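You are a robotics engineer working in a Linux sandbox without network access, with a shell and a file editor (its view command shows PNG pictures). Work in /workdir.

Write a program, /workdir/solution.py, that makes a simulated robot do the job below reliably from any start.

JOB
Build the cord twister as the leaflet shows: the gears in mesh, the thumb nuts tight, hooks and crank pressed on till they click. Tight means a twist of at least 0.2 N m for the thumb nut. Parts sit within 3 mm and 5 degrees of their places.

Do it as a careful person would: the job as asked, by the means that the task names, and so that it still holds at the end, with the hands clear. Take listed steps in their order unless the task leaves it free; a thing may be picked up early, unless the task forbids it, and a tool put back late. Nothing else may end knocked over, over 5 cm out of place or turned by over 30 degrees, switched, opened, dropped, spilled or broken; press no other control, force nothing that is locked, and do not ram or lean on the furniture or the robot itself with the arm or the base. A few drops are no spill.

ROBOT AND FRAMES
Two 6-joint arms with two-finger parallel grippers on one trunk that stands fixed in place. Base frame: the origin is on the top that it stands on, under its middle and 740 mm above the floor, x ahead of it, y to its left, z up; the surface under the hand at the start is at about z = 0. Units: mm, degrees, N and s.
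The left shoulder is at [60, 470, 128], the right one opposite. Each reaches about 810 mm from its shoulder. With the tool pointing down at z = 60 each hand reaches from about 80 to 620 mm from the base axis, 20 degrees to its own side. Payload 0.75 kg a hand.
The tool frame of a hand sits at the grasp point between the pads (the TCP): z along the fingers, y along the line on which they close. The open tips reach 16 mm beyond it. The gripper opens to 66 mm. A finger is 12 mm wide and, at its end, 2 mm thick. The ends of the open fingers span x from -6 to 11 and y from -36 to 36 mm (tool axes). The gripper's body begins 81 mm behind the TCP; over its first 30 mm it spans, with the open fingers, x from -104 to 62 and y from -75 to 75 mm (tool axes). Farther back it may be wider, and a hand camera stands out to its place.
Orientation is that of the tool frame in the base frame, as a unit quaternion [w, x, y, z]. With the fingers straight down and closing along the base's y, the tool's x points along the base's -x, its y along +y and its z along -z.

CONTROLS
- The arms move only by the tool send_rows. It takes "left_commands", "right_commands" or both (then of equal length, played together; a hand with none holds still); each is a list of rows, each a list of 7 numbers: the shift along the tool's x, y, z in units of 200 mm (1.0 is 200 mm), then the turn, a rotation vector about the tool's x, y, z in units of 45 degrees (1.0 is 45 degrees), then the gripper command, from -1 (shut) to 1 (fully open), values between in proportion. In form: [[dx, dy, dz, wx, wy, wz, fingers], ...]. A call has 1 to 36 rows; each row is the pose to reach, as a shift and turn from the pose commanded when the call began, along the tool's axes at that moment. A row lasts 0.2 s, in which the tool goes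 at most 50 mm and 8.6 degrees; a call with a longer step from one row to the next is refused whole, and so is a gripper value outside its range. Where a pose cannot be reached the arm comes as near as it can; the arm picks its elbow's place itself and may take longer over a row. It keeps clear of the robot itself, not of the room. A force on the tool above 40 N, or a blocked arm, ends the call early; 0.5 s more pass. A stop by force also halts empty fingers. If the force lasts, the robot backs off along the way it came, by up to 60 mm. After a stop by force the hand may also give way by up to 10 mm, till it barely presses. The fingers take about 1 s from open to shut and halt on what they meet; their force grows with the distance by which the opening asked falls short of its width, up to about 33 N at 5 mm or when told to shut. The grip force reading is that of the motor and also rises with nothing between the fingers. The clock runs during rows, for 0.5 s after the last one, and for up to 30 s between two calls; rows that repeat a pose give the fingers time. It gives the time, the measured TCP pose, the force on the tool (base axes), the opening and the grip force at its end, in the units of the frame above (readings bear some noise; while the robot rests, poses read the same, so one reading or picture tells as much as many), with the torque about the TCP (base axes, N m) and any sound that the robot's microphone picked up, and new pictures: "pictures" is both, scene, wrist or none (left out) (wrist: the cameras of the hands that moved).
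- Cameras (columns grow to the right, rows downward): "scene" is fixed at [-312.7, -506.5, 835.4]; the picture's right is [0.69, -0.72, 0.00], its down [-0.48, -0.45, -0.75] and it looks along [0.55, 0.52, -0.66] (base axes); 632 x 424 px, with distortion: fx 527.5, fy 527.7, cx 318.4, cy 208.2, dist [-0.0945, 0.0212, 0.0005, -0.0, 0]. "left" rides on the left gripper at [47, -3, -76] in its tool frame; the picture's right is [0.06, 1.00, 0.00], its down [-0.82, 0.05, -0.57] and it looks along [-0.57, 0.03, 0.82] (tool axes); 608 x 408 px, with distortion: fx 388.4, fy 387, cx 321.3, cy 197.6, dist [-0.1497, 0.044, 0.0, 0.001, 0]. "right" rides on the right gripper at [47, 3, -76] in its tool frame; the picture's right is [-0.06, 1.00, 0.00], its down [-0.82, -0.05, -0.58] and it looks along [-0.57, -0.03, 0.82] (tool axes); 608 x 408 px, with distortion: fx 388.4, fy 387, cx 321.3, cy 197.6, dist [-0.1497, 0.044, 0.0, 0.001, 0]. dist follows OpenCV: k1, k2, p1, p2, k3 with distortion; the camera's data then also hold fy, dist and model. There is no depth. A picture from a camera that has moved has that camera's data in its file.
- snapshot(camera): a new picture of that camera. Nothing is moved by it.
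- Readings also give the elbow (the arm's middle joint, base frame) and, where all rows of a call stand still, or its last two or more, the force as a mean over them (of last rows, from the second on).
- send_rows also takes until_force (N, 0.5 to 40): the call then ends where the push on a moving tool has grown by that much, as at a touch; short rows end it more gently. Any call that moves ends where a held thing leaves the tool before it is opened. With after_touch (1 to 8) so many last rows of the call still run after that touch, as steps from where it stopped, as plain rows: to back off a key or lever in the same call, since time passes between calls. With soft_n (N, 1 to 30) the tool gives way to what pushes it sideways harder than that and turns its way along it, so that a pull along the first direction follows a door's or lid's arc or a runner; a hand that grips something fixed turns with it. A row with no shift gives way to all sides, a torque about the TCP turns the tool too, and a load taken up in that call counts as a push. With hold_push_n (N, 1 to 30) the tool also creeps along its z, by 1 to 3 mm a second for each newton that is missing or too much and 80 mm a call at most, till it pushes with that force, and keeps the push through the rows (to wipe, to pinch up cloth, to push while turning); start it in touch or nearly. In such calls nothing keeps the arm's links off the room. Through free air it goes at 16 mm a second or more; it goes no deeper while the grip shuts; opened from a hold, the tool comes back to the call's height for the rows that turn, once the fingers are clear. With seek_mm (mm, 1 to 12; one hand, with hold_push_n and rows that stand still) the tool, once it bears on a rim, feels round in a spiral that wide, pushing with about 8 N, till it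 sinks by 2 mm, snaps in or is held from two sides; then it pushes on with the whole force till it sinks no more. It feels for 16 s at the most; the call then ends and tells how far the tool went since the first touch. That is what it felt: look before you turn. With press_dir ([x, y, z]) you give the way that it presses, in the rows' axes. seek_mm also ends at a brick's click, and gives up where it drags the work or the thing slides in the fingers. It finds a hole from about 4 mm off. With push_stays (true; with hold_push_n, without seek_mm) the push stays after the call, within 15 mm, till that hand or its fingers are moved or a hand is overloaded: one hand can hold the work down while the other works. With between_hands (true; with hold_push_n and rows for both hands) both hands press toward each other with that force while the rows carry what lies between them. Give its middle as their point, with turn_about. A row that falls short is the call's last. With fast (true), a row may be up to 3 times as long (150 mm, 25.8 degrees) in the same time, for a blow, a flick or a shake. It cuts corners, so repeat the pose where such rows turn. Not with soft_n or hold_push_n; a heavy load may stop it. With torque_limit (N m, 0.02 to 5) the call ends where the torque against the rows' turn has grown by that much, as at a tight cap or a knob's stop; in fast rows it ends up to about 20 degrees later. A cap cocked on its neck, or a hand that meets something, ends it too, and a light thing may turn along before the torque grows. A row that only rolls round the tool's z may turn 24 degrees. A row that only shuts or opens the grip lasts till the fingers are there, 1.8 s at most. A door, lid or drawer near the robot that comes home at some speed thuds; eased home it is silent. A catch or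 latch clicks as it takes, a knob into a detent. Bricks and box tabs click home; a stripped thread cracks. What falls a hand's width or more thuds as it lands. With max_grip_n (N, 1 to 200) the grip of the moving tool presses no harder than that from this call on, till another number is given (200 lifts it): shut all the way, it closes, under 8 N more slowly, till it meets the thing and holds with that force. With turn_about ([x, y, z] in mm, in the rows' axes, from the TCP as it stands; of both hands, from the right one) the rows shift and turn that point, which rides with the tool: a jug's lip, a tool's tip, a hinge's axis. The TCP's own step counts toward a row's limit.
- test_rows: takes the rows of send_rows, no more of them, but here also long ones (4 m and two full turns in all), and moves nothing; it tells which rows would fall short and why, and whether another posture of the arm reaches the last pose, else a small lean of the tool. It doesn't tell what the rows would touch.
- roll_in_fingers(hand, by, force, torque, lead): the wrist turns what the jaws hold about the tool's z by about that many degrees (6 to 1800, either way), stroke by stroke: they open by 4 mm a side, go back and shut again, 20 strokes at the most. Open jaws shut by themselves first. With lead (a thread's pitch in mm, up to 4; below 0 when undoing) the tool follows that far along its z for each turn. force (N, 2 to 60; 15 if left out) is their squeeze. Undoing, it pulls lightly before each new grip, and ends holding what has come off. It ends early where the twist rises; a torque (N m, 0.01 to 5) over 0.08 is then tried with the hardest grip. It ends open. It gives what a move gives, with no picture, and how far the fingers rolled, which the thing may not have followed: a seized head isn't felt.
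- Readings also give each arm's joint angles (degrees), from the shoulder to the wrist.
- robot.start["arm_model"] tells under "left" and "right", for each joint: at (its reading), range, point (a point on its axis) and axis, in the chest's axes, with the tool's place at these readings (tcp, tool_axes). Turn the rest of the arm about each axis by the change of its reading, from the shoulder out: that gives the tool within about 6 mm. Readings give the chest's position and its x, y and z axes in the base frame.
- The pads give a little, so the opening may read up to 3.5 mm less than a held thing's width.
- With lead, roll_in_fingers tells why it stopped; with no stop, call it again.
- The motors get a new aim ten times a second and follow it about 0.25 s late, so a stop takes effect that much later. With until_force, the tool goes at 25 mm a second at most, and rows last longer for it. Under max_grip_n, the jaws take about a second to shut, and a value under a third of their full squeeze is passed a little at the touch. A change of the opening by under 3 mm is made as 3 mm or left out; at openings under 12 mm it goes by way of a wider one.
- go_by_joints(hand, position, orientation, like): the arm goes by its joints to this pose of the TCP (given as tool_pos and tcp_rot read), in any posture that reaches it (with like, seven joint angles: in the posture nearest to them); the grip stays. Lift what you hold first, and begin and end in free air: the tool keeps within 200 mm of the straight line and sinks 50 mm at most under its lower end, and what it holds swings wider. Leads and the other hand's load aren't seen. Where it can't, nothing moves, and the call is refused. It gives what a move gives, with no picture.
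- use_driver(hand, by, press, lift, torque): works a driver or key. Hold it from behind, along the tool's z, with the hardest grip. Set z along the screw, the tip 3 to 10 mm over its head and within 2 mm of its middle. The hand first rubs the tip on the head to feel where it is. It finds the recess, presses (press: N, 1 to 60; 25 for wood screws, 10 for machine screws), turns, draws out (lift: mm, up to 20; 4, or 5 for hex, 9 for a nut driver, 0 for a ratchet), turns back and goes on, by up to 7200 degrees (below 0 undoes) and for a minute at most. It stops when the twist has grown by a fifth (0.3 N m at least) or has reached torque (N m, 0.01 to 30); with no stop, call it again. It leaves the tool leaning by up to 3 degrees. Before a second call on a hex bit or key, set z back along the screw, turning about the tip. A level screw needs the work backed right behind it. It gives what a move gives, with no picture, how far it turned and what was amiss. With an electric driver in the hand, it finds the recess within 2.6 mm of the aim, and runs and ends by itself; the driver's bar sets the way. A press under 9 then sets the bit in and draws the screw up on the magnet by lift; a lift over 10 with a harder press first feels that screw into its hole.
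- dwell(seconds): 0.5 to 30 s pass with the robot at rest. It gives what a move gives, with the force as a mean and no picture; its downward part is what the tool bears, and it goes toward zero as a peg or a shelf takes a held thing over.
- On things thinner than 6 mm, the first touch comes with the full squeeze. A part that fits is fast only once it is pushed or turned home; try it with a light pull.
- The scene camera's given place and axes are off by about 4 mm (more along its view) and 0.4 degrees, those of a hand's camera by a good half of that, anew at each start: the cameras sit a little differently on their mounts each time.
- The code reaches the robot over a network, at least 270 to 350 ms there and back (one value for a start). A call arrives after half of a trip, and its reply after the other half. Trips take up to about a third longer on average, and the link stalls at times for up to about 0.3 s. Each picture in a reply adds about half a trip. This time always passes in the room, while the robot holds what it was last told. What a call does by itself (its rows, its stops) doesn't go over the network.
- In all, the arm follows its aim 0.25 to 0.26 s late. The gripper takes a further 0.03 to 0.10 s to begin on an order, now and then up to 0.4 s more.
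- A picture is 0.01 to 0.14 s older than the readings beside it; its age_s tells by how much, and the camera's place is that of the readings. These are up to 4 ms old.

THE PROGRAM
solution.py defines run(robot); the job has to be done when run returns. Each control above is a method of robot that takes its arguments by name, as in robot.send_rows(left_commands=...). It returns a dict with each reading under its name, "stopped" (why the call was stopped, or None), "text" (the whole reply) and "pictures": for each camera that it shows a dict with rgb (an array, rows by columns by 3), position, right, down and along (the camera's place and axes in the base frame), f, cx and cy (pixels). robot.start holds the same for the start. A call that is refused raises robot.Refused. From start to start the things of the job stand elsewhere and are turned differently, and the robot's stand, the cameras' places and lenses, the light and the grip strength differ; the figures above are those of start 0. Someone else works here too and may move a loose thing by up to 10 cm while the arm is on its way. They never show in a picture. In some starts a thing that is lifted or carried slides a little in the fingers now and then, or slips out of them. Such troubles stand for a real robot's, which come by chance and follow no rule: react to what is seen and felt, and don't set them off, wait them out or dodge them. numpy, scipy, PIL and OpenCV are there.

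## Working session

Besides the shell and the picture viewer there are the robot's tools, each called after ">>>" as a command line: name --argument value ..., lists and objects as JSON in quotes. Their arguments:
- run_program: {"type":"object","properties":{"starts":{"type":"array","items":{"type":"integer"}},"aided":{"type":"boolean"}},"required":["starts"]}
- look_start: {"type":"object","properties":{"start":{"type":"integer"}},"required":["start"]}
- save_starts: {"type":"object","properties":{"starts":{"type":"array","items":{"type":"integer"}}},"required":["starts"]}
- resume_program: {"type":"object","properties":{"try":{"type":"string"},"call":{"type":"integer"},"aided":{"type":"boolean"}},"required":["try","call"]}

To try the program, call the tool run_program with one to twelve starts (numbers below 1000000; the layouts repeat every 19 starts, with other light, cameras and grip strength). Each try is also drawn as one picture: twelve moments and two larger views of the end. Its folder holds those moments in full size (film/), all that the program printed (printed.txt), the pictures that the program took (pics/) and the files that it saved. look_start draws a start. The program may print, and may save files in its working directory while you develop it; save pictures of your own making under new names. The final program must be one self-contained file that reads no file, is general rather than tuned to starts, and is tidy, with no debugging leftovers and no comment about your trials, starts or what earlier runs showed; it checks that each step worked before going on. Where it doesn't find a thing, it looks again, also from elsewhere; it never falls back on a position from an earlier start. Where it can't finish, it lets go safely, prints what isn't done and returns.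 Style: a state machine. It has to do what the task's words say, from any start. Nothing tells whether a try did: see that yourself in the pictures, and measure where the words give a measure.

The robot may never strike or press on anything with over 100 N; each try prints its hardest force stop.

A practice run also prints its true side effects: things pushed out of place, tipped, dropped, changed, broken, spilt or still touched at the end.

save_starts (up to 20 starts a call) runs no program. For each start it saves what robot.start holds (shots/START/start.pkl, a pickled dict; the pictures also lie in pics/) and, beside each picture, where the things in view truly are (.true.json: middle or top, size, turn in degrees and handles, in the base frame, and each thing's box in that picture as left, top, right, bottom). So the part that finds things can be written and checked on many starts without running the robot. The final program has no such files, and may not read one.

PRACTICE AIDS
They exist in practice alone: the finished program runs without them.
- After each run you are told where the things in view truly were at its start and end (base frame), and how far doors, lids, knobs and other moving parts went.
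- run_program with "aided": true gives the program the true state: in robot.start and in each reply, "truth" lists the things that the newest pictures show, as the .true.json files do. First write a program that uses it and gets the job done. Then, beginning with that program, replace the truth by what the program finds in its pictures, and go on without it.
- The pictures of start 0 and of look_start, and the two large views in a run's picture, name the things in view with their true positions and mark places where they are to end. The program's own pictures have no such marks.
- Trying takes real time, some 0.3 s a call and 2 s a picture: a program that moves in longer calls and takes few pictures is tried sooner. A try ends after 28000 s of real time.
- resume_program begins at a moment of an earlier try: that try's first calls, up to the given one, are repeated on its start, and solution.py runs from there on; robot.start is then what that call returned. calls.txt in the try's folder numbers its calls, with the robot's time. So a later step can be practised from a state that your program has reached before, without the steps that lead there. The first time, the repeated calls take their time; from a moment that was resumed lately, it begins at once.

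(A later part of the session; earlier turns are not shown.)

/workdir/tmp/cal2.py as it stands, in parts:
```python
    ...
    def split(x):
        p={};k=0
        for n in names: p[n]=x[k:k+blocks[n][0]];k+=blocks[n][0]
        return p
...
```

>>> run_program --starts '[23,27,28,30,32,33,34,35,37,38]' --aided true

```text
start 23: the program ran to its end; ended at 1041 s after 406 calls; force stops 0; side effects: tw nut2 is still touched; picture: runs/034_start23/film.png
truly, at the start (base frame, mm): twister base middle [335.0, 126.0, 29.0], turned -90.0 degrees; middle gear middle [229.0, 328.0, 11.0], turned -178.0 degrees; crank gear middle [473.0, 423.0, 21.0], turned 99.0 degrees; small gear middle [247.0, 473.0, 21.0], turned -166.0 degrees; spacer sleeve middle [370.0, 272.0, 13.0], turned -10.0 degrees; small gear middle [323.0, 510.0, 21.0], turned -133.0 degrees; spacer sleeve middle [295.0, 400.0, 13.0], turned -7.0 degrees; small gear middle [141.0, 133.0, 21.0], turned 128.0 degrees; spacer sleeve middle [162.0, 198.0, 13.0], turned 58.0 degrees; cover plate middle [139.0, -72.0, 13.0], turned 87.0 degrees; thumb nut middle [221.0, 99.0, 7.0], turned -115.0 degrees; cord hook middle [299.0, -53.0, 8.0], turned -120.0 degrees; thumb nut middle [131.0, 245.0, 7.0], turned -135.0 degrees; cord hook middle [523.0, -109.0, 8.0], turned 158.0 degrees; thumb nut middle [83.0, 327.0, 7.0], turned 164.0 degrees; cord hook middle [306.0, -104.0, 8.0], turned -176.0 degrees
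truly, at the end (base frame, mm): twister base middle [335.0, 126.0, 29.0], turned -90.0 degrees; middle gear middle [334.0, 101.0, 24.0], turned 180.0 degrees; crank gear middle [335.0, 161.0, 34.0], turned 23.0 degrees; small gear middle [335.0, 56.0, 34.0], turned 134.0 degrees; spacer sleeve middle [387.0, 69.0, 24.0], turned -25.0 degrees; small gear middle [374.0, 124.0, 34.0], turned 163.0 degrees; spacer sleeve middle [335.0, 214.0, 24.0], turned -23.0 degrees; small gear middle [296.0, 123.0, 34.0], turned 135.0 degrees; spacer sleeve middle [283.0, 68.0, 24.0], turned 73.0 degrees; cover plate middle [335.0, 132.0, 54.0], turned -90.0 degrees; thumb nut middle [221.0, 99.0, 7.0], turned -115.0 degrees; cord hook middle [299.0, -53.0, 8.0], turned -120.0 degrees; thumb nut middle [335.0, 214.0, 54.0], turned -110.0 degrees; cord hook middle [523.0, -109.0, 8.0], turned 158.0 degrees; thumb nut middle [337.0, 212.0, 67.0], turned 158.0 degrees; cord hook middle [306.0, -104.0, 8.0], turned -176.0 degrees
Step 8, insert: the sleeve does not go on
Step 10, check: the base is not where it was
Step 10, insert: the nut does not go on
Step 10, insert: the nut does not go on
Step 10, insert: the nut does not go on
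Step 10, insert: the nut does not go on
done 9 of 19 calls 407 cpu 76

start 27: the program ran to its end; ended at 1701 s after 715 calls; force stops 0; side effects: none; picture: runs/034_start27/film.png
truly, at the start (base frame, mm): twister base middle [291.0, 143.0, 29.0], turned -87.0 degrees; middle gear middle [433.0, 100.0, 11.0], turned 91.0 degrees; crank gear middle [562.0, 411.0, 21.0], turned -55.0 degrees; small gear middle [281.0, 391.0, 21.0], turned 58.0 degrees; spacer sleeve middle [127.0, 365.0, 13.0], turned 129.0 degrees; small gear middle [410.0, 431.0, 21.0], turned 123.0 degrees; spacer sleeve middle [462.0, 341.0, 13.0], turned 159.0 degrees; small gear middle [214.0, 489.0, 21.0], turned 162.0 degrees; spacer sleeve middle [214.0, 337.0, 13.0], turned 53.0 degrees; cover plate middle [272.0, -121.0, 13.0], turned -83.0 degrees; thumb nut middle [67.0, 155.0, 7.0], turned 68.0 degrees; cord hook middle [416.0, 209.0, 8.0], turned -4.0 degrees; thumb nut middle [120.0, 114.0, 7.0], turned 123.0 degrees; cord hook middle [151.0, -10.0, 8.0], turned 90.0 degrees; thumb nut middle [175.0, 277.0, 7.0], turned 4.0 degrees; cord hook middle [76.0, -28.0, 8.0], turned 165.0 degrees
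truly, at the end (base frame, mm): twister base middle [282.0, 151.0, 29.0], turned -86.0 degrees; middle gear middle [284.0, 126.0, 24.0], turned 128.0 degrees; crank gear middle [279.0, 186.0, 34.0], turned -97.0 degrees; small gear middle [287.0, 81.0, 34.0], turned 13.0 degrees; spacer sleeve middle [337.0, 97.0, 24.0], turned -164.0 degrees; small gear middle [243.0, 146.0, 34.0], turned 71.0 degrees; spacer sleeve middle [234.0, 90.0, 24.0], turned 55.0 degrees; small gear middle [321.0, 151.0, 34.0], turned 102.0 degrees; spacer sleeve middle [276.0, 239.0, 24.0], turned 39.0 degrees; cover plate middle [281.0, 158.0, 49.0], turned -86.0 degrees; thumb nut middle [234.0, 90.0, 48.0], turned 70.0 degrees; cord hook middle [287.0, 80.0, 67.0], turned -134.0 degrees; thumb nut middle [338.0, 97.0, 48.0], turned 121.0 degrees; cord hook middle [321.0, 151.0, 67.0], turned -103.0 degrees; thumb nut middle [275.0, 239.0, 48.0], turned -4.0 degrees; cord hook middle [243.0, 146.0, 67.0], turned -162.0 degrees
Step 11, carry: stopped in row 5 (left hand): the held thing left the tool; the commanded pose is now the measured one
done 19 of 19 calls 716 cpu 96

start 28: the program ran to its end; ended at 1753 s after 694 calls; force stops 0; side effects: none; picture: runs/034_start28/film.png
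truly, at the start (base frame, mm): twister base middle [297.0, 154.0, 29.0], turned -94.0 degrees; middle gear middle [434.0, 238.0, 11.0], turned 160.0 degrees; crank gear middle [77.0, 273.0, 21.0], turned -20.0 degrees; small gear middle [252.0, 378.0, 21.0], turned 152.0 degrees; spacer sleeve middle [326.0, 510.0, 13.0], turned 5.0 degrees; small gear middle [229.0, 456.0, 21.0], turned 10.0 degrees; spacer sleeve middle [336.0, 432.0, 13.0], turned 150.0 degrees; small gear middle [158.0, 279.0, 21.0], turned -170.0 degrees; spacer sleeve middle [291.0, 443.0, 13.0], turned 126.0 degrees; cover plate middle [261.0, -126.0, 13.0], turned -89.0 degrees; thumb nut middle [363.0, 351.0, 7.0], turned 88.0 degrees; cord hook middle [428.0, -192.0, 8.0], turned -127.0 degrees; thumb nut middle [102.0, -15.0, 7.0], turned -64.0 degrees; cord hook middle [421.0, -54.0, 16.0], turned -69.0 degrees; thumb nut middle [175.0, 81.0, 7.0], turned -57.0 degrees; cord hook middle [124.0, 116.0, 8.0], turned 24.0 degrees
truly, at the end (base frame, mm): twister base middle [294.0, 157.0, 29.0], turned -96.0 degrees; middle gear middle [291.0, 132.0, 24.0], turned -171.0 degrees; crank gear middle [298.0, 191.0, 34.0], turned 1.0 degrees; small gear middle [287.0, 86.0, 34.0], turned 69.0 degrees; spacer sleeve middle [237.0, 105.0, 24.0], turned -101.0 degrees; small gear middle [255.0, 158.0, 34.0], turned -51.0 degrees; spacer sleeve middle [340.0, 94.0, 24.0], turned 115.0 degrees; small gear middle [333.0, 150.0, 34.0], turned -172.0 degrees; spacer sleeve middle [304.0, 244.0, 24.0], turned 86.0 degrees; cover plate middle [295.0, 164.0, 49.0], turned -96.0 degrees; thumb nut middle [303.0, 244.0, 48.0], turned 47.0 degrees; cord hook middle [255.0, 158.0, 67.0], turned -155.0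 degrees; thumb nut middle [237.0, 104.0, 48.0], turned -115.0 degrees; cord hook middle [333.0, 150.0, 67.0], turned 96.0 degrees; thumb nut middle [340.0, 94.0, 48.0], turned -56.0 degrees; cord hook middle [287.0, 86.0, 67.0], turned -109.0 degrees
done 19 of 19 calls 695 cpu 94

start 30: the program ran to its end; ended at 1716 s after 737 calls; force stops 0; side effects: none; picture: runs/034_start30/film.png
truly, at the start (base frame, mm): twister base middle [328.0, 152.0, 29.0], turned -89.0 degrees; middle gear middle [390.0, 491.0, 11.0], turned 131.0 degrees; crank gear middle [346.0, 383.0, 21.0], turned 31.0 degrees; small gear middle [185.0, 314.0, 21.0], turned 52.0 degrees; spacer sleeve middle [269.0, 392.0, 13.0], turned -127.0 degrees; small gear middle [103.0, 126.0, 21.0], turned -45.0 degrees; spacer sleeve middle [250.0, 537.0, 13.0], turned 45.0 degrees; small gear middle [448.0, 264.0, 21.0], turned -133.0 degrees; spacer sleeve middle [236.0, 335.0, 13.0], turned 46.0 degrees; cover plate middle [174.0, -183.0, 13.0], turned 167.0 degrees; thumb nut middle [434.0, 33.0, 7.0], turned 93.0 degrees; cord hook middle [178.0, 107.0, 8.0], turned -98.0 degrees; thumb nut middle [461.0, 90.0, 7.0], turned -50.0 degrees; cord hook middle [431.0, -152.0, 16.0], turned 130.0 degrees; thumb nut middle [66.0, 186.0, 7.0], turned 178.0 degrees; cord hook middle [524.0, -213.0, 8.0], turned 89.0 degrees
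truly, at the end (base frame, mm): twister base middle [321.0, 159.0, 29.0], turned -88.0 degrees; middle gear middle [321.0, 133.0, 24.0], turned 76.0 degrees; crank gear middle [320.0, 194.0, 34.0], turned -6.0 degrees; small gear middle [323.0, 88.0, 34.0], turned 49.0 degrees; spacer sleeve middle [374.0, 102.0, 24.0], turned -153.0 degrees; small gear middle [282.0, 155.0, 34.0], turned 47.0 degrees; spacer sleeve middle [270.0, 99.0, 24.0], turned -31.0 degrees; small gear middle [360.0, 158.0, 34.0], turned -103.0 degrees; spacer sleeve middle [318.0, 247.0, 24.0], turned 49.0 degrees; cover plate middle [320.0, 165.0, 49.0], turned -88.0 degrees; thumb nut middle [270.0, 99.0, 48.0], turned 94.0 degrees; cord hook middle [323.0, 89.0, 67.0], turned 92.0 degrees; thumb nut middle [374.0, 102.0, 48.0], turned 39.0 degrees; cord hook middle [360.0, 158.0, 67.0], turned 105.0 degrees; thumb nut middle [318.0, 247.0, 48.0], turned -168.0 degrees; cord hook middle [281.0, 155.0, 67.0], turned 154.0 degrees
Step 11, carry: the base is not where it was
done 19 of 19 calls 738 cpu 84

start 32: the program ran to its end; ended at 2349 s after 938 calls; force stops 0; side effects: none; picture: runs/034_start32/film.png
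truly, at the start (base frame, mm): twister base middle [325.0, 143.0, 29.0], turned -90.0 degrees; middle gear middle [75.0, 327.0, 11.0], turned 20.0 degrees; crank gear middle [121.0, 160.0, 21.0], turned -1.0 degrees; small gear middle [274.0, 421.0, 21.0], turned -152.0 degrees; spacer sleeve middle [212.0, 105.0, 13.0], turned -8.0 degrees; small gear middle [243.0, 538.0, 21.0], turned 153.0 degrees; spacer sleeve middle [283.0, 341.0, 13.0], turned 121.0 degrees; small gear middle [163.0, 298.0, 21.0], turned 67.0 degrees; spacer sleeve middle [353.0, 345.0, 13.0], turned 14.0 degrees; cover plate middle [196.0, -162.0, 13.0], turned -15.0 degrees; thumb nut middle [445.0, 73.0, 7.0], turned 67.0 degrees; cord hook middle [66.0, 72.0, 8.0], turned 30.0 degrees; thumb nut middle [250.0, -13.0, 7.0], turned 168.0 degrees; cord hook middle [470.0, 9.0, 8.0], turned -87.0 degrees; thumb nut middle [434.0, 123.0, 7.0], turned -19.0 degrees; cord hook middle [191.0, 29.0, 8.0], turned -81.0 degrees
truly, at the end (base frame, mm): twister base middle [325.0, 143.0, 29.0], turned -90.0 degrees; middle gear middle [325.0, 118.0, 24.0], turned 61.0 degrees; crank gear middle [324.0, 178.0, 34.0], turned 38.0 degrees; small gear middle [325.0, 73.0, 34.0], turned 166.0 degrees; spacer sleeve middle [273.0, 84.0, 24.0], turned 9.0 degrees; small gear middle [286.0, 140.0, 34.0], turned 73.0 degrees; spacer sleeve middle [324.0, 232.0, 24.0], turned 95.0 degrees; small gear middle [364.0, 141.0, 34.0], turned 133.0 degrees; spacer sleeve middle [377.0, 86.0, 24.0], turned -17.0 degrees; cover plate middle [325.0, 150.0, 49.0], turned -90.0 degrees; thumb nut middle [377.0, 86.0, 48.0], turned 70.0 degrees; cord hook middle [364.0, 141.0, 67.0], turned 140.0 degrees; thumb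 nut middle [273.0, 85.0, 48.0], turned 162.0 degrees; cord hook middle [285.0, 140.0, 67.0], turned 152.0 degrees; thumb nut middle [324.0, 231.0, 48.0], turned 57.0 degrees; cord hook middle [325.0, 73.0, 67.0], turned 90.0 degrees
Step 19, choose: no crank is to be seen
Step 19, choose: no crank is to be seen
done 18 of 19 calls 939 cpu 131

start 33: the program ran to its end; ended at 2302 s after 791 calls; force stops 0; side effects: none; picture: runs/034_start33/film.png
truly, at the start (base frame, mm): twister base middle [360.0, 130.0, 29.0], turned 163.0 degrees; middle gear middle [202.0, 496.0, 11.0], turned -113.0 degrees; crank gear middle [418.0, 508.0, 21.0], turned 39.0 degrees; small gear middle [358.0, 290.0, 21.0], turned 133.0 degrees; spacer sleeve middle [69.0, 219.0, 13.0], turned -9.0 degrees; small gear middle [417.0, 378.0, 21.0], turned 135.0 degrees; spacer sleeve middle [428.0, 319.0, 13.0], turned 134.0 degrees; small gear middle [314.0, 486.0, 21.0], turned -137.0 degrees; spacer sleeve middle [365.0, 356.0, 13.0], turned 162.0 degrees; cover plate middle [220.0, -187.0, 13.0], turned -12.0 degrees; thumb nut middle [174.0, 113.0, 7.0], turned -180.0 degrees; cord hook middle [424.0, 289.0, 8.0], turned 92.0 degrees; thumb nut middle [238.0, -3.0, 7.0], turned 119.0 degrees; cord hook middle [105.0, 24.0, 8.0], turned -31.0 degrees; thumb nut middle [297.0, -66.0, 7.0], turned 48.0 degrees; cord hook middle [438.0, -85.0, 8.0], turned 75.0 degrees
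truly, at the end (base frame, mm): twister base middle [360.0, 131.0, 29.0], turned 163.0 degrees; middle gear middle [336.0, 138.0, 24.0], turned 178.0 degrees; crank gear middle [393.0, 121.0, 34.0], turned -25.0 degrees; small gear middle [293.0, 153.0, 34.0], turned 147.0 degrees; spacer sleeve middle [320.0, 199.0, 24.0], turned 33.0 degrees; small gear middle [346.0, 94.0, 34.0], turned 58.0 degrees; small gear middle [369.0, 170.0, 34.0], turned -121.0 degrees; spacer sleeve middle [444.0, 105.0, 24.0], turned 81.0 degrees; cover plate middle [367.0, 129.0, 49.0], turned 163.0 degrees; thumb nut middle [444.0, 105.0, 48.0], turned 96.0 degrees; cord hook middle [424.0, 289.0, 8.0], turned 92.0 degrees; thumb nut middle [253.0, -92.0, 7.0], turned 118.0 degrees; cord hook middle [105.0, 24.0, 8.0], turned -31.0 degrees; thumb nut middle [289.0, 99.0, 48.0], turned 28.0 degrees; cord hook middle [438.0, -85.0, 8.0], turned 75.0 degrees; hand crank middle [473.0, -179.0, 9.0], turned -123.0 degrees
Step 10, insert: the nut does not go on
Step 10, insert: the nut does not go on
Step 10, insert: the nut does not go on
Step 10, carry: the base is not where it was
Step 11, grasp: the nut is not where it was
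Step 11, locate: the nut is not where it was
Step 11, grasp: the nut is not where it was
Step 11, grasp: the nut is not where it was
Step 12, grasp: the nut is not where it was
Step 12, grasp: the nut is not where it was
Step 12, grasp: the nut is not where it was
Step 12, grasp: the nut is not where it was
done 11 of 19 calls 792 cpu 150

start 34: the program ran to its end; ended at 1993 s after 498 calls; force stops 0; side effects: none; picture: runs/034_start34/film.png
truly, at the start (base frame, mm): twister base middle [277.0, 145.0, 29.0], turned -87.0 degrees; middle gear middle [282.0, 337.0, 11.0], turned -75.0 degrees; crank gear middle [346.0, 531.0, 21.0], turned -33.0 degrees; small gear middle [405.0, 359.0, 21.0], turned 30.0 degrees; spacer sleeve middle [93.0, 167.0, 13.0], turned -60.0 degrees; small gear middle [293.0, 418.0, 21.0], turned -74.0 degrees; spacer sleeve middle [386.0, 240.0, 13.0], turned 87.0 degrees; small gear middle [435.0, 192.0, 21.0], turned 31.0 degrees; cover plate middle [196.0, -136.0, 13.0], turned -107.0 degrees; thumb nut middle [214.0, 515.0, 7.0], turned -121.0 degrees; cord hook middle [456.0, -95.0, 8.0], turned 120.0 degrees; thumb nut middle [172.0, 299.0, 7.0], turned -97.0 degrees; cord hook middle [383.0, -214.0, 8.0], turned 96.0 degrees; thumb nut middle [124.0, 116.0, 7.0], turned -137.0 degrees; cord hook middle [456.0, 102.0, 8.0], turned 74.0 degrees; hand crank middle [522.0, -160.0, 9.0], turned -22.0 degrees
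truly, at the end (base frame, mm): twister base middle [277.0, 145.0, 29.0], turned -87.0 degrees; middle gear middle [278.0, 120.0, 24.0], turned -102.0 degrees; crank gear middle [275.0, 180.0, 34.0], turned -95.0 degrees; small gear middle [317.0, 145.0, 34.0], turned 46.0 degrees; spacer sleeve middle [332.0, 90.0, 24.0], turned -29.0 degrees; small gear middle [281.0, 75.0, 34.0], turned -134.0 degrees; spacer sleeve middle [274.0, 233.0, 24.0], turned 121.0 degrees; small gear middle [238.0, 141.0, 34.0], turned 47.0 degrees; spacer sleeve middle [171.0, 432.0, 13.0], turned -99.0 degrees; cover plate middle [196.0, -136.0, 13.0], turned -107.0 degrees; thumb nut middle [214.0, 515.0, 7.0], turned -121.0 degrees; cord hook middle [456.0, -95.0, 8.0], turned 120.0 degrees; thumb nut middle [172.0, 299.0, 7.0], turned -97.0 degrees; cord hook middle [383.0, -214.0, 8.0], turned 96.0 degrees; thumb nut middle [124.0, 116.0, 7.0], turned -137.0 degrees; cord hook middle [456.0, 102.0, 8.0], turned 74.0 degrees
Step 6, grasp: the left arm fell short
Step 6, grasp: the left arm fell short
Step 6, grasp: the left arm fell short
Step 6, grasp: the sleeve is not where it was
Step 8, grasp: the left arm fell short
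Step 8, grasp: the left arm fell short
Step 8, grasp: the left arm fell short
Step 8, grasp: the left arm fell short
Step 8, choose: no sleeve is to be seen
Step 8, grasp: the left arm fell short
done 7 of 19 calls 499 cpu 194

start 35: the program ran to its end; ended at 1747 s after 736 calls; force stops 0; side effects: none; picture: runs/034_start35/film.png
truly, at the start (base frame, mm): twister base middle [315.0, 140.0, 29.0], turned -90.0 degrees; middle gear middle [170.0, 318.0, 11.0], turned 124.0 degrees; crank gear middle [339.0, 296.0, 21.0], turned 4.0 degrees; small gear middle [381.0, 427.0, 21.0], turned 141.0 degrees; spacer sleeve middle [443.0, 136.0, 13.0], turned -40.0 degrees; small gear middle [259.0, 461.0, 21.0], turned 5.0 degrees; spacer sleeve middle [109.0, 209.0, 13.0], turned -33.0 degrees; small gear middle [258.0, 328.0, 21.0], turned 165.0 degrees; spacer sleeve middle [274.0, 543.0, 13.0], turned 83.0 degrees; cover plate middle [176.0, -120.0, 13.0], turned -141.0 degrees; thumb nut middle [458.0, 86.0, 7.0], turned -103.0 degrees; thumb nut middle [123.0, 143.0, 7.0], turned 56.0 degrees; thumb nut middle [202.0, 186.0, 7.0], turned 110.0 degrees; cord hook middle [466.0, 31.0, 8.0], turned 174.0 degrees; yellow bracelet middle [413.0, -405.0, 9.0], turned 7.0 degrees; white bracelet middle [308.0, -400.0, 9.0], turned -2.0 degrees
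truly, at the end (base frame, mm): twister base middle [314.0, 141.0, 29.0], turned -90.0 degrees; middle gear middle [315.0, 115.0, 24.0], turned 120.0 degrees; crank gear middle [314.0, 176.0, 34.0], turned -7.0 degrees; small gear middle [275.0, 138.0, 34.0], turned 77.0 degrees; spacer sleeve middle [263.0, 82.0, 24.0], turned -6.0 degrees; small gear middle [354.0, 138.0, 34.0], turned -45.0 degrees; spacer sleeve middle [314.0, 229.0, 24.0], turned -3.0 degrees; small gear middle [315.0, 70.0, 34.0], turned 105.0 degrees; spacer sleeve middle [366.0, 83.0, 24.0], turned 10.0 degrees; cover plate middle [314.0, 147.0, 49.0], turned -90.0 degrees; thumb nut middle [263.0, 82.0, 48.0], turned -21.0 degrees; cord hook middle [354.0, 139.0, 67.0], turned 89.0 degrees; thumb nut middle [367.0, 83.0, 48.0], turned 35.0 degrees; cord hook middle [275.0, 137.0, 67.0], turned -89.0 degrees; thumb nut middle [313.0, 229.0, 48.0], turned 91.0 degrees; cord hook middle [315.0, 70.0, 67.0], turned -87.0 degrees
done 19 of 19 calls 737 cpu 100

start 37: the program ran to its end; ended at 1498 s after 680 calls; force stops 0; side effects: tw hook0 is still touched; picture: runs/034_start37/film.png
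truly, at the start (base frame, mm): twister base middle [354.0, 216.0, 29.0], turned -178.0 degrees; middle gear middle [359.0, 379.0, 11.0], turned -6.0 degrees; crank gear middle [301.0, 612.0, 21.0], turned -71.0 degrees; small gear middle [138.0, 68.0, 21.0], turned -161.0 degrees; spacer sleeve middle [129.0, 210.0, 13.0], turned -33.0 degrees; small gear middle [455.0, 632.0, 21.0], turned -78.0 degrees; spacer sleeve middle [309.0, 474.0, 13.0], turned 42.0 degrees; small gear middle [432.0, 337.0, 21.0], turned 73.0 degrees; spacer sleeve middle [444.0, 464.0, 13.0], turned -151.0 degrees; cover plate middle [265.0, -12.0, 13.0], turned 89.0 degrees; thumb nut middle [510.0, 523.0, 7.0], turned -28.0 degrees; cord hook middle [303.0, 379.0, 8.0], turned 9.0 degrees; thumb nut middle [208.0, 399.0, 7.0], turned 83.0 degrees; cord hook middle [447.0, 44.0, 8.0], turned -167.0 degrees; thumb nut middle [54.0, 151.0, 7.0], turned 96.0 degrees; cord hook middle [488.0, -106.0, 8.0], turned -82.0 degrees
truly, at the end (base frame, mm): twister base middle [354.0, 216.0, 29.0], turned -179.0 degrees; middle gear middle [329.0, 215.0, 24.0], turned -43.0 degrees; crank gear middle [389.0, 217.0, 34.0], turned -141.0 degrees; small gear middle [353.0, 177.0, 34.0], turned -134.0 degrees; spacer sleeve middle [297.0, 163.0, 24.0], turned -17.0 degrees; small gear middle [351.0, 255.0, 34.0], turned 166.0 degrees; spacer sleeve middle [442.0, 218.0, 24.0], turned -107.0 degrees; small gear middle [284.0, 214.0, 34.0], turned 136.0 degrees; spacer sleeve middle [295.0, 266.0, 24.0], turned 163.0 degrees; cover plate middle [361.0, 216.0, 49.0], turned -179.0 degrees; thumb nut middle [295.0, 266.0, 48.0], turned -94.0 degrees; cord hook middle [266.0, 255.0, 109.0], turned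 -25.0 degrees; thumb nut middle [442.0, 218.0, 48.0], turned 8.0 degrees; cord hook middle [447.0, 44.0, 8.0], turned -167.0 degrees; thumb nut middle [297.0, 162.0, 48.0], turned 100.0 degrees; cord hook middle [488.0, -106.0, 8.0], turned -82.0 degrees
Step 11, insert: the nut does not go on
Step 16, carry: the left arm fell short
Step 16, recover: the left arm fell short
Step 16, recover: the left arm fell short
Step 16, recover: the left arm fell short
Step 16, recover: the left arm fell short
Step 16, carry: the left arm fell short
done 15 of 19 calls 681 cpu 63

start 38: the program ran to its end; ended at 2038 s after 779 calls; force stops 0; side effects: none; picture: runs/034_start38/film.png
truly, at the start (base frame, mm): twister base middle [315.0, 140.0, 29.0], turned -90.0 degrees; middle gear middle [382.0, 505.0, 11.0], turned 144.0 degrees; crank gear middle [150.0, 177.0, 21.0], turned -100.0 degrees; small gear middle [263.0, 445.0, 21.0], turned -137.0 degrees; spacer sleeve middle [252.0, 291.0, 13.0], turned 146.0 degrees; small gear middle [441.0, 153.0, 21.0], turned -147.0 degrees; spacer sleeve middle [228.0, 523.0, 13.0], turned -180.0 degrees; small gear middle [430.0, 321.0, 21.0], turned 6.0 degrees; spacer sleeve middle [147.0, 348.0, 13.0], turned 149.0 degrees; cover plate middle [150.0, -105.0, 13.0], turned -5.0 degrees; thumb nut middle [433.0, 89.0, 7.0], turned 26.0 degrees; cord hook middle [472.0, -211.0, 8.0], turned 113.0 degrees; thumb nut middle [360.0, 341.0, 7.0], turned -108.0 degrees; cord hook middle [53.0, 90.0, 8.0], turned 35.0 degrees; thumb nut middle [312.0, -213.0, 7.0], turned 123.0 degrees; cord hook middle [295.0, -59.0, 8.0], turned -78.0 degrees
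truly, at the end (base frame, mm): twister base middle [314.0, 141.0, 29.0], turned -89.0 degrees; middle gear middle [314.0, 115.0, 24.0], turned 90.0 degrees; crank gear middle [313.0, 176.0, 34.0], turned -67.0 degrees; small gear middle [315.0, 70.0, 34.0], turned -14.0 degrees; spacer sleeve middle [312.0, 229.0, 24.0], turned 153.0 degrees; small gear middle [275.0, 138.0, 34.0], turned -103.0 degrees; spacer sleeve middle [262.0, 82.0, 24.0], turned 98.0 degrees; small gear middle [353.0, 139.0, 34.0], turned 48.0 degrees; spacer sleeve middle [366.0, 83.0, 24.0], turned 145.0 degrees; cover plate middle [313.0, 147.0, 49.0], turned -89.0 degrees; thumb nut middle [366.0, 84.0, 48.0], turned 130.0 degrees; cord hook middle [275.0, 138.0, 67.0], turned 104.0 degrees; thumb nut middle [313.0, 229.0, 48.0], turned -137.0 degrees; cord hook middle [315.0, 71.0, 67.0], turned 106.0 degrees; thumb nut middle [262.0, 82.0, 48.0], turned 105.0 degrees; cord hook middle [353.0, 139.0, 67.0], turned 90.0 degrees
Step 12, choose: no nut is to be seen
Step 16, grasp: the hook is not where it was
Step 16, grasp: the hook has moved
done 19 of 19 calls 780 cpu 136
```

```bash
cd /workdir; pkill -f "free -m"; sort -k7 -n tmp/mem.log | head -1; for s in 27 28 30 35 38; do echo "== $s"; sed -n '/CHOOSE 18/,$p' runs/034_start$s/notes.txt | grep -E "choice|gripped|hold|over|down|push|built|TROUBLE|put " | cut -c1-100 | tr '\n' '|' | sed 's/  */ /g' | cut -c1-1100; echo; done
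```

```text
Mem:            3984        3530         157          13         529         453
== 27
685 choice left [180, np.float64(46.81526211959243)] 30 True|691 gripped 14.7 [ 0.42 -0.43 2.47 -0.27 -0.01 0.21]|692 hold 0.80 n52 [ 1.11 0.28 0.46 0.36 -2.53 -0.4 ] gap 14.7 n116|695 hold 0.92 n55 [-0.05 -0.11 0.64 -0.35 2.95 0.14] gap 14.6 n117|698 over [ 0.02 -0.44 1.43 -0.15 -0.19 -0.06]|699 down 48.0 47.41772585108339 [0.58 0.52] 1.9|700 down 44.5 46.26286752039152 [-0.14 0.36] 7.2|704 built crank 0.68 n90 [-0.95 0.11 0.05 -0.74 -1.27 2.12] |710 push 7 [ 0.73 -1.54 -1.35] 13.1 False|711 push 10 [ 0.58 -2.28 -2.4 ] 15.8 True|714 built crank 0.90 n118 [ 0.17 0.5 -1.59 -0.37 1. -0.14] |

== 28
643 choice right [0, 35, 0, 0] 30 False|652 gripped 14.5 [ 0.68 -0.01 4.13 0.02 -0.05 -0.06]|653 hold 0.76 n143 [ 0.45 -1.79 -3.85 -1.76 -0.49 -1.27] gap 14.2 n115|654 hold 0.83 n156 [ 1.13 -0.25 -0.37 -2.24 -0.89 2.17] gap 14.5 n116|657 put [210.9 -29.1 9. ] [ 0.9 0.9 -0.67 0.2 -0.31 -0.17]|660 choice left [180, np.float64(46.0)] 30 True|668 gripped 14.2 [-0.41 0.37 -0.19 0.86 0.28 0.14]|669 hold 0.83 n45 [-0.11 0.11 -0.06 0.02 -0.81 0.1 ] gap 14.2 n119|671 hold 0.84 n47 [ 0.08 0.01 0.03 -0.12 0.04 0. ] gap 14.2 n120|676 over [-0.16 -0.13 -1.29 -0.49 -0.27 0.08]|677 down 48.0 48.74698066276541 [ 0.65 -1.44] 2.5|678 down 44.5 47.5950892698762 [ 0.52 -1.76] 7.2|682 built crank 0.72 n89 [-0.76 -0.7 0.04 -0.72 -0.73 1.17] |689 push 7 [ 1.25 -1.74 -0.87] 14.6 False|690 push 10 [ 1.24 -1.24 -1.65] 16.0 True|693 built crank 0.85 n106 [ 0.83 0.47 -2.25 -0.4 0.58 -0.12] |

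== 30
682 choice left [180, 0, 0, 0] 30 False|692 gripped 14.4 [ 1.83 0.69 1.17 -0.78 1.31 0.34]|693 hold 0.70 n44 [-3.33 0.95 -0.45 0.65 -8.61 -0.63] gap 14.4 n110|694 hold 0.71 n47 [ 0.09 0.12 -0.07 0.06 -0.54 -0.2 ] gap 14.4 n111|697 put [260.18 319.85 9. ] [ 0.18 -0.15 -1.03 -0.03 -0.2 -0.27]|699 choice left [180, np.float64(50.0)] 30 True|709 gripped 14.4 [-1.12 -1.48 -0.64 0.64 -0.61 0.02]|710 hold 0.86 n44 [-0.09 0.19 -0.2 0.02 -1.06 0.29] gap 14.4 n114|712 hold 0.84 n43 [ 0.14 -0.08 0.12 -0.12 0.21 -0.12] gap 14.4 n115|716 over [-0.01 -0.13 1.97 -0.46 0.32 0.01]|717 down 48.0 53.792685459463094 [-0.96 -1.81] 9.2|719 down 44.5 46.601004473179515 [ 0.48 -0.42] 5.4|723 built crank 0.73 n88 [-0.86 0.73 -0.87 -0.29 -0.83 4.72] |731 push 7 [ 0.33 -1.86 -0.97] 11.7 False|732 push 10 [ 0.47 -1.69 -1.23] 15.8 False|733 push 13 [ 0.07 -1.68 -2.02] 18.8 True|736 built crank 0.86 n105 [ 0.46 0.55 -1.35 -0.53 0.53 2.11] |

== 35
684 choice right [0, 0, 0, 0] 30 False|691 gripped 14.4 [-0.02 -0. 0.27 0.39 0.14 0.18]|692 hold 0.83 n164 [ 0.5 -0.77 -0.98 1.42 -0.79 0.52] gap 14.4 n113|695 hold 0.84 n166 [ 0.09 -0.14 -0.2 0.32 -0.17 -0.08] gap 14.4 n114|698 put [210.26 -29.9 9. ] [ 0.26 0.1 -0.31 -0.2 -0.2 -0.03]|701 choice left [180, np.float64(50.0)] 30 True|711 gripped 14.2 [-0.1 -0.52 1.28 -0.26 -0.49 -0.01]|712 hold 0.82 n60 [-0.24 0.22 0.67 -0.49 -1.58 0.07] gap 14.2 n117|714 hold 0.85 n63 [ 0.05 -0.04 0.24 0.19 -0.43 0.06] gap 14.2 n118|718 over [-0.14 0.45 -1.07 0.26 -0.09 0.1 ]|719 down 48.0 48.9638660467114 [ 0.28 -0.63] 2.3|720 down 44.5 45.594769845692625 [ 0.3 -0.78] 4.5|724 built crank 0.75 n92 [-0.8 -0.04 -0.76 -0.18 -0.69 -0.44] |731 push 7 [ 0.34 -3.08 -1.32] 12.3 False|732 push 10 [ 0.29 -3.26 -2. ] 15.5 True|735 built crank 0.81 n102 [ 0.53 0.11 -0.78 -0.39 0.37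 -3.4 ] |

== 38
731 choice left [180, 0, 2.5, 0] 30 False|741 gripped 14.4 [ 0.56 -0.86 -0.96 0.28 -0.3 -0.17]|742 hold 0.82 n55 [-1.41 0.34 0.22 0.54 -7.55 -0.19] gap 14.4 n119|743 hold 0.79 n53 [ 0.05 -0.08 -0.1 0.04 0.39 -0.08] gap 14.4 n120|746 put [260.48 319.72 9. ] [ 0.48 -0.28 -0.11 -0.15 -0.01 -0.26]|748 choice left [180, np.float64(50.0)] 30 True|754 gripped 14.2 [-0.06 0.54 0.48 -0.17 0.21 -0.1 ]|755 hold 0.83 n45 [-1.98 -0.05 3.05 -1.23 -3.43 1.25] gap 14.2 n123|757 hold 0.81 n47 [ 0.13 0.08 -0.12 0.31 0.55 0.04] gap 14.1 n124|760 over [-0.29 -0.05 0.51 0.03 -0.09 -0.17]|761 down 48.0 47.54862754721635 [0.16 0.26] 2.3|762 down 44.5 45.654283799325945 [0.43 0.03] 4.2|766 built crank 0.76 n93 [-1.11 0.24 -0.56 -0.67 -1.29 -0.85] |774 push 7 [ 1.75 -1.46 -0.49] 12.4 False|775 push 10 [ 1.47 -2.73 -1.29] 15.9 True|778 built crank 0.86 n107 [ 0.08 0.57 -1.69 -0.05 0.83 -0.8 ] |
```

View /workdir/runs/034_start28/film.png

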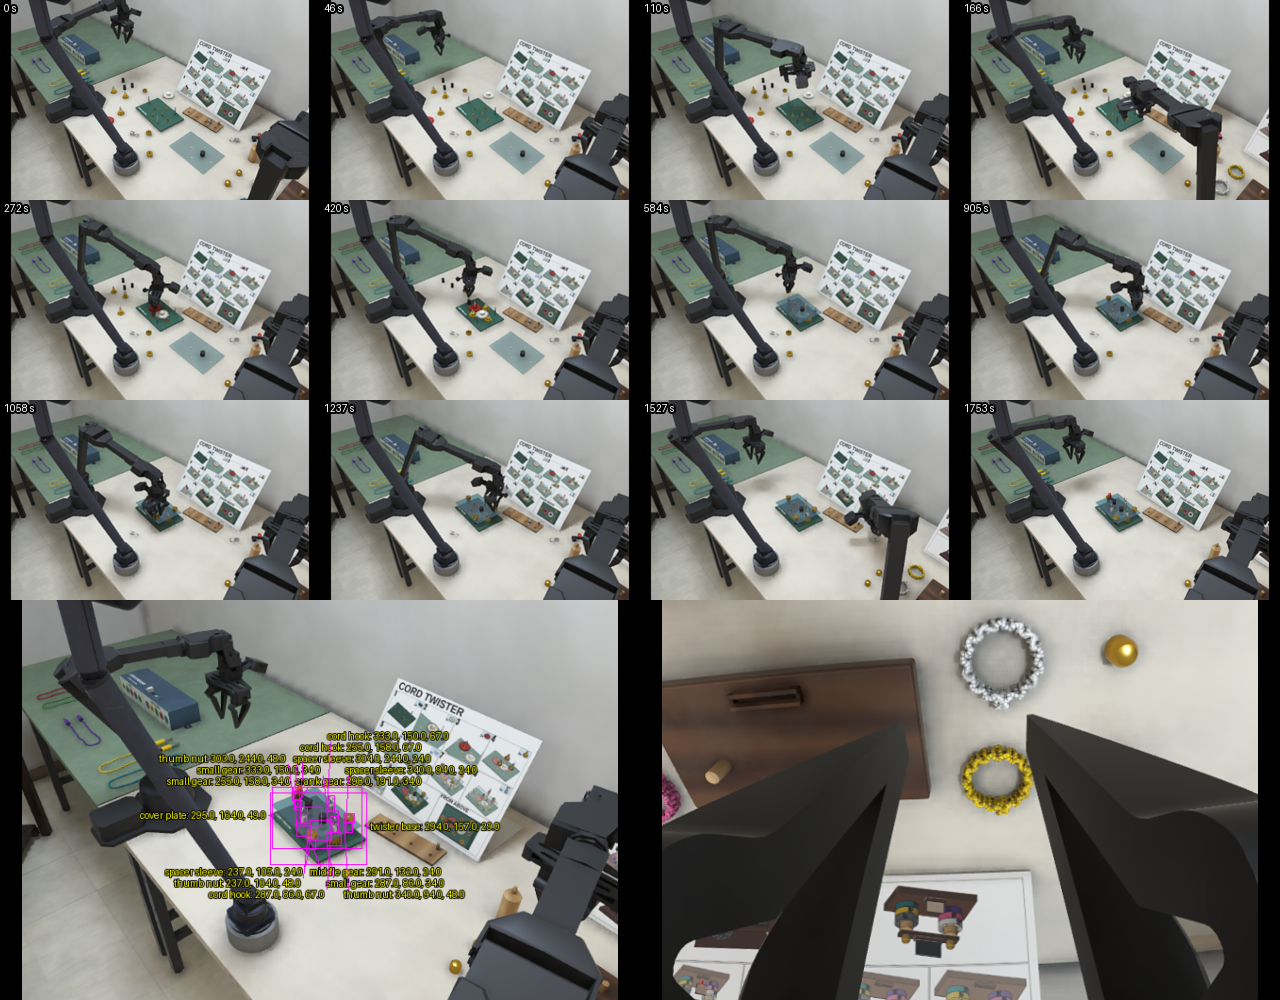

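```bash
cd /workdir; cat > tmp/nn.sh <<'E'
#!/bin/bash
# nn.sh run from to
awk -v a=$2 -v b=$3 '$1+0>=a && $1+0<=b' /workdir/runs/$1/notes.txt | sed -E 's/np.float64//g; s/([0-9]\.[0-9]{2})[0-9]+/\1/g; s/  +/ /g; s/\[ /[/g' | grep -v -E " cpu |RECOVER|GO_ON|CHOOSE|LOCATE| PLAN" | cut -c1-${4:-120}
E
chmod +x tmp/nn.sh; grep -n "INSERT 7" runs/034_start23/notes.txt | head -1; tmp/nn.sh 034_start23 185 330
```

```text
166:195 INSERT 7 left sleeve t=488
185 base 0.98 n268 [0.45 -0.12 0.41 -0.03 -0.05 -0.05] n042
185 built sleeve 0.90 n56 [-0.19 0.23 0.02 -0.57 -0.08 -0.05] 
185 choice left [285, 0] 30 True
186 relook sleeve 0.90 [161.51 199.07 12.56] moved [0.04 0.19 -0.14] tilt 0.2 n043
186 GRASP 7 left sleeve t=473
188 relook sleeve 0.93 [161.52 199.1 12.61] moved [0.01 0.03 0.05] tilt 0.4 n044
193 gripped 14.9 [-0.25 -0.46 0.15 -0.36 0.46 -0.11]
194 hold 0.99 n84 [-0.01 0.12 -0.06 0.78 0.21 -0.06] gap 14.9 n045
194 CARRY 7 left sleeve t=484
195 hold 0.86 n73 [0.1 -0.04 -0.1 0.26 0.16 0.04] gap 14.9 n046
195 base 0.99 n92 [-0.57 0.12 0.02 -0.01 -0.03 -0.02] n047
195 INSERT 7 left sleeve t=488
202 over [0.13 -1.31 -1.98 -0.68 0.14 -0.35]
203 down 50.3 56.51 [0.04 -1.21] 7.8
204 wiggle 54.10 -0.9
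205 wiggle 53.48 0.1
206 down 39.84 42.67 [0.24 0.04] 3.4
207 down 29.4 40.82 [0.35 -0.54] 16.7
208 wiggle 41.12 0.9
209 wiggle 40.98 6.2
210 wiggle 41.10 -1.5
211 wiggle 40.86 9.8
212 wiggle 41.00 3.7
213 wiggle 40.98 0.2
214 wiggle 40.98 2.3
215 wiggle 40.99 4.9
215 TROUBLE Trouble the sleeve does not go on 
216 CARRY 7 left sleeve t=526
217 hold 0.88 n75 [0.17 0.01 -0.14 0.07 1.5 -0.09] gap 14.9 n048
217 base 0.99 n91 [-0.82 0.14 -0.03 -0.01 -0.02 -0.11] n049
217 INSERT 7 left sleeve t=527
220 over [0.08 -0.24 1.87 -0.04 -0.05 0.06]
221 down 50.3 50.76 [0.32 -0.61] 2.7
222 down 39.84 39.08 [0.13 -0.38] 2.0
223 down 29.4 29.24 [0.23 -0.78] 2.9
224 down 18.95 18.16 [-0.32 -0.73] 2.0
225 down 8.5 10.87 [-0.2 -0.56] 7.2
228 CHECK 7 left sleeve t=542
229 base 0.98 n256 [-0.22 0.09 0.17 -0.05 -0.05 0.05] n050
229 built sleeve 0.89 n34 [0.03 -0.14 0.96 0.03 0.19 -0.35] 
229 choice left [270, 0] 34 True
230 relook cover 0.98 [136.58 -70.25 11.28] moved [-2.32 0.66 -1.05] tilt 0.3 n051
230 GRASP 8 left cover t=549
232 relook cover 0.99 [136.72 -70.16 11.23] moved [0.14 0.09 -0.05] tilt 0.2 n052
236 gripped 18.7 [-0.41 0.07 1.77 0.13 0.09 0.33]
237 hold 1.00 n97 [-0.47 0.12 0.04 -0.08 -0.12 -0.19] gap 18.7 n053
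237 CARRY 8 left cover t=559
239 hold 1.00 n97 [0.05 0.01 0.01 0.09 0.14 0. ] gap 18.7 n054
239 base 0.59 n191 [-0.33 -0.53 -0.34 0.1 -0.07 -0.19] n055
239 INSERT 8 left cover t=572
243 over [0.53 -0.66 -1.55 -0.2 -0.28 0.13]
244 down 50.3 50.38 [0.44 -0.41] 1.3
245 down 41.9 42.77 [0.22 -0.11] 2.0
246 down 33.5 40.49 [0.56 -0.46] 13.7
249 CHECK 8 left cover t=586
250 base 0.63 n342 [0.06 0.02 -0.05 -0.05 -0.05 -0.01] n056
250 built cover 0.94 n201 [0.89 0.79 4.34 -0.17 -0.09 -0.46] 
251 base 0.55 n238 [-0.63 -0.53 0.52 -0.06 -0.11 -0.12] n057
251 built cover 0.82 n196 [0.56 1.55 3.29 0.06 0.18 0.12] 
251 choice left [285, 0] 40 True
252 relook nut 0.91 [130.56 245.65 6.18] moved [0.73 -0.04 -0.86] tilt 0.2 n058
252 GRASP 9 left nut t=604
254 relook nut 0.85 [130.5 245.6 7.21] moved [-0.06 -0.04 1.03] tilt 0.4 n059
257 gripped 23.0 [0.05 0.05 -0.24 -0.18 -0.06 0.02]
258 hold 0.88 n98 [-2.34 0.16 0.34 0.13 -1.04 -0.04] gap 23.0 n060
258 CARRY 9 left nut t=613
259 hold 0.94 n105 [-0.22 0.04 0.34 -0.06 -0.46 0.07] gap 23.0 n061
259 base 0.96 n92 [0.94 -0.17 3.92 0.07 -0.1 -0.07] n062
259 INSERT 9 left nut t=617
262 over [0.21 -0.35 -0.51 -0.01 0.08 -0.1 ]
263 down 50.3 51.38 [-0.81 -0.81] 2.8
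264 down 44.5 51.09 [-0.39 -1.16] 12.1
267 CHECK 9 left nut t=628
268 base 0.70 n250 [1.08 -0.31 4.37 -0.11 0.02 0.13] n063
268 built nut 0.11 n10 [0.83 -0.76 6.31 -0.12 -0.03 0.03] n064
269 base 0.62 n217 [1.97 -0.21 1.84 0.14 -0.21 0.25] n065
269 built nut 0.25 n6 [-0.14 -0.94 -0.78 0.09 -0.05 0.07] n066
270 base 0.50 n202 [-2. 1.52 4.28 -0.05 0.04 -0.3 ] n067
270 TROUBLE Trouble the base is not where it was 
270 SEEK_BASE 9 left nut t=641
273 base found 0.68 [-1.67 -0.08 4.18 -0.09 0.05 -0.31]
273 CHECK 9 left nut t=656
274 base 0.69 n247 [-0.16 0.07 4.61 -0.09 -0.05 -0.04] n068
274 built nut 0.11 n10 [0. -0.01 2.78 -0.07 -0. -0.22] n069
275 base 0.65 n226 [1.66 0.01 2.17 0.16 -0.19 0.38] n070
275 built nut 0.35 n9 [-0.21 -1. -1.03 0.14 -0.12 0.1 ] n071
276 base 0.52 n220 [-1.52 1.27 4.26 -0.1 -0.03 -0.39] n072
276 built nut 0.25 n27 [1.4 -0.88 11.79 0.11 0.72 -0.75] n073
276 SEEK 9 left nut t=672
279 found []
279 SURVEY 9 left nut t=687
317 things [('peg board', [408.0, -101.0, 9.0], 0.93), ('roll', [401.0, -305.0, 48.0], 0.66), ('crank', [436.0, -173.0, 
318 choice left [285, -15] 40 True
319 relook nut 0.86 [82.16 328.8 6.78] moved [0.94 -0.08 -0.07] tilt 0.1 n074
319 GRASP 9 left nut t=880
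321 relook nut 0.95 [82.09 328.81 7.13] moved [-0.07 0.01 0.35] tilt 0.2 n075
324 gripped 23.0 [0.48 -0.23 1.1 0.16 0.02 0.08]
325 hold 0.91 n82 [-1.52 0.17 -1.26 0.08 -2.9 -0.17] gap 23.0 n076
325 CARRY 9 left nut t=889
326 hold 0.85 n77 [-0.47 0.04 0.42 0.12 -2.49 -0.19] gap 23.0 n077
326 base 1.00 n89 [-1.49 2.17 4.05 0.02 -0.05 -0.24] n078
326 INSERT 9 left nut t=894
```

```bash
cd /workdir; python3 - <<'E'
import glob,re,collections,numpy as np
np.set_printoptions(precision=1,suppress=True,linewidth=200)
D=collections.defaultdict(list);B=collections.defaultdict(list);W=collections.Counter();N=collections.Counter();R=collections.defaultdict(list);H=collections.defaultdict(list)
for f in glob.glob('runs/03[34]*/notes.txt'):
    kind=None;last=None;wig=0
    for l in open(f):
        m=re.match(r'\d+ INSERT \d+ \w+ ([a-z ]+) t=',l)
        if m: kind=m[1];wig=0;N[kind]+=1
        m=re.match(r'\d+  down (\S+) (\S+)',l)
        if m: last=float(m[2])
        if ' wiggle ' in l:
            last=float(l.split()[2]);W[kind]+=not wig;wig=1
        if ' CHECK ' in l and kind: D[kind].append(last);kind=None
        m=re.match(r'\d+  built ([a-z ]+) (\S+) n\d+ \[(.*)\]',l)
        if m: B[m[1]].append([float(m[2]),*np.array(m[3].split(),float)[:3]])
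        m=re.match(r'\d+  relook ([a-z ]+) (\d\S+)',l)
        if m: R[m[1]].append(float(m[2]))
for k in D:
    b=np.array(B[k]);print(k,N[k],'wiggled',W[k],'final',np.percentile(D[k],[0,10,50,90,97,100]),'| built sup',np.percentile(b[:,0],[0,3,10,50]).round(2)*100,'z',np.percentile(b[:,3],[0,10,50,90,97,100]),'| relook',np.int32(np.sort(R[k])[:16]*100))
E
grep -n "INSERT 9" runs/034_start33/notes.txt | head -1; tmp/nn.sh 034_start33 228 310
```

```text
middle gear 20 wiggled 1 final [14.  14.1 14.3 14.6 14.7 14.8] | built sup [70. 71. 72. 78.] z [-1.2 -0.6 -0.2  0.5  2.2  2.5] | relook [57 59 61 62 63 64 66 67 68 69 70 70 70 71 71 72]
crank gear 20 wiggled 0 final [13.8 14.  14.2 14.6 15.  15.2] | built sup [81. 82. 82. 85.] z [0.1 0.6 1.1 1.7 1.9 1.9] | relook [74 80 81 81 82 82 83 83 83 84 85 85 85 85 86 86]
small gear 60 wiggled 3 final [13.9 14.5 15.1 15.6 15.8 17.3] | built sup [75. 78. 80. 85.] z [-0.3  0.3  1.1  2.9  3.4  3.7] | relook [ 0  0  0  0  4 66 76 77 77 80 80 81 81 81 82 82]
sleeve 59 wiggled 24 final [10.1 10.5 11.2 11.7 11.9 12. ] | built sup [ 0.  0. 70. 79.] z [-1.4 -0.2  0.4  2.1  4.4  6.9] | relook [ 0 61 62 62 62 62 63 64 64 73 74 75 76 77 78 78]
cover 9 wiggled 3 final [35.9 36.6 38.9 40.1 40.4 40.5] | built sup [73. 75. 80. 92.] z [-1.3 -1.  -0.5  4.3  4.4  4.5] | relook [87 90 91 94 95 95 95 96 97 98 98 98 98 98 98 98]
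nut 32 wiggled 9 final [44.1 45.2 45.9 47.7 51.3 51.7] | built sup [ 0. 11. 59. 72.] z [-1.2 -0.8  0.3  2.2  3.9 11.8] | relook [ 0 67 68 68 69 69 69 70 71 71 72 72 73 73 75 80]
hook 18 wiggled 0 final [45.3 45.9 46.9 47.5 47.6 47.8] | built sup [62. 63. 66. 74.] z [-0.3 -0.3  0.1  0.9  1.   1.1] | relook [45 47 49 56 56 57 59 59 59 60 61 61 62 64 65 65]
crank 6 wiggled 1 final [45.6 45.6 46.4 49.4 50.6 51.2] | built sup [ 6.  7. 14. 75.] z [-2.2 -1.7 -0.8  7.4  9.6  9.9] | relook [57 65 67 69 73 76 76 77 77 77 78 80 81 81 81 81]
215:241 INSERT 9 left nut t=623
229 base 0.64 n354 [-0.26 -0.06 0.32 -0.09 -0.01 -0.01] n056
229 built cover 0.83 n207 [-0.85 0.73 0.72 2.64 -0.77 0.15] 
229 choice left [285, 0] 40 True
230 relook nut 0.91 [175.12 114.22 6.09] moved [0.88 -1.22 -0.98] tilt 0.3 n057
230 GRASP 9 left nut t=603
232 relook nut 0.86 [175.06 114.1 6.55] moved [-0.06 -0.12 0.46] tilt 0.6 n058
239 gripped 23.1 [-0.05 0.62 -0.37 0.36 -0.4 0.1 ]
240 hold 0.88 n93 [-2.69 0.34 1.18 -0.11 -2.21 -0.08] gap 23.1 n059
240 CARRY 9 left nut t=617
241 hold 0.93 n99 [-0.02 -0.08 -0.06 -0.23 -0.3 -0.15] gap 23.1 n060
241 base 0.65 n75 [0.58 0.12 -0.05 -0.01 -0.01 1.04] n061
241 INSERT 9 left nut t=623
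248 over [-0.16 -0.05 -3.58 0.77 -0.22 -0.17]
249 down 50.3 54.63 [1.53 0.49] 0.2
250 down 44.5 54.43 [1.94 0.36] 11.3
251 wiggle 54.94 0.2
252 wiggle 54.44 -0.5
253 wiggle 54.64 -0.7
254 wiggle 54.53 -1.2
255 wiggle 54.55 0.5
256 wiggle 54.42 -0.1
257 wiggle 54.35 -0.1
258 wiggle 54.42 -0.5
258 TROUBLE Trouble the nut does not go on 
259 CARRY 9 left nut t=655
260 hold 0.93 n99 [0.08 -0. -0.13 -0.14 0.17 -0.1 ] gap 23.1 n062
260 base 0.63 n75 [0.74 0.13 -0.2 -0.01 0. 0.86] n063
260 INSERT 9 left nut t=657
264 over [-0.39 0.64 -2.76 0.26 0.25 0.03]
265 down 50.3 54.53 [0.37 0.41] 9.4
266 down 44.5 54.62 [1.24 -0.44] 13.3
267 wiggle 54.94 -0.9
268 wiggle 54.83 0.8
269 wiggle 54.93 1.1
270 wiggle 54.61 -0.9
271 wiggle 54.63 0.3
272 wiggle 54.72 0.1
273 wiggle 54.75 0.3
274 wiggle 54.71 -0.7
274 TROUBLE Trouble the nut does not go on 
275 CARRY 9 left nut t=685
276 hold 0.93 n100 [0.02 0. -0.02 -0.1 -0.03 -0.07] gap 23.1 n064
276 base 0.60 n71 [0.56 -0.07 0.03 -0.01 -0.01 1.01] n065
276 INSERT 9 left nut t=686
282 over [-0.34 0.77 -4.1 0.61 -0.13 -0.13]
283 down 50.3 54.30 [2.06 -1.66] 9.5
284 down 44.5 54.19 [2.52 -2.05] 12.2
285 wiggle 54.50 0.6
286 wiggle 54.29 1.0
287 wiggle 54.60 -0.8
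288 wiggle 54.29 -0.8
289 wiggle 54.51 -1.4
290 wiggle 54.48 -0.3
291 wiggle 54.41 0.6
292 wiggle 53.89 -0.1
292 TROUBLE Trouble the nut does not go on 
293 PUT_DOWN 9 left nut t=717
294 hold 0.93 n99 [0.14 -0.02 -0.11 -0.13 0.19 -0.01] gap 23.1 n066
297 put [260.01 344.94 5.4 ] [0.01 -0.06 0.13 0.16 -0.02 -0.08]
299 choice left [330, 0] 40 True
300 relook nut 0.89 [259.38 346.82 5.62] moved [-0.62 1.88 0.22] tilt 0.3 n067
300 GRASP 9 left nut t=735
302 relook nut 0.87 [259.84 346.47 6.56] moved [0.45 -0.35 0.93] tilt 0.5 n068
305 gripped 23.1 [0.09 0.08 1.07 -0.06 0.01 -0.25]
306 hold 0.87 n92 [-1.2 0.25 0.02 -0.1 -1.69 -0.19] gap 23.1 n069
306 CARRY 9 left nut t=744
307 hold 0.91 n97 [-0.14 0.05 0.26 0.15 -0.5 -0.11] gap 23.1 n070
307 base 0.49 n64 [0.51 -0.16 -0.55 0.01 0.03 0.25] n071
307 TROUBLE Trouble the base is not where it was 
307 SEEK_BASE 9 left nut t=750
310 base found 0.40 [0.48 -1.36 1.13 -0.13 0.06 -0.18]
310 CARRY 9 left nut t=767
```

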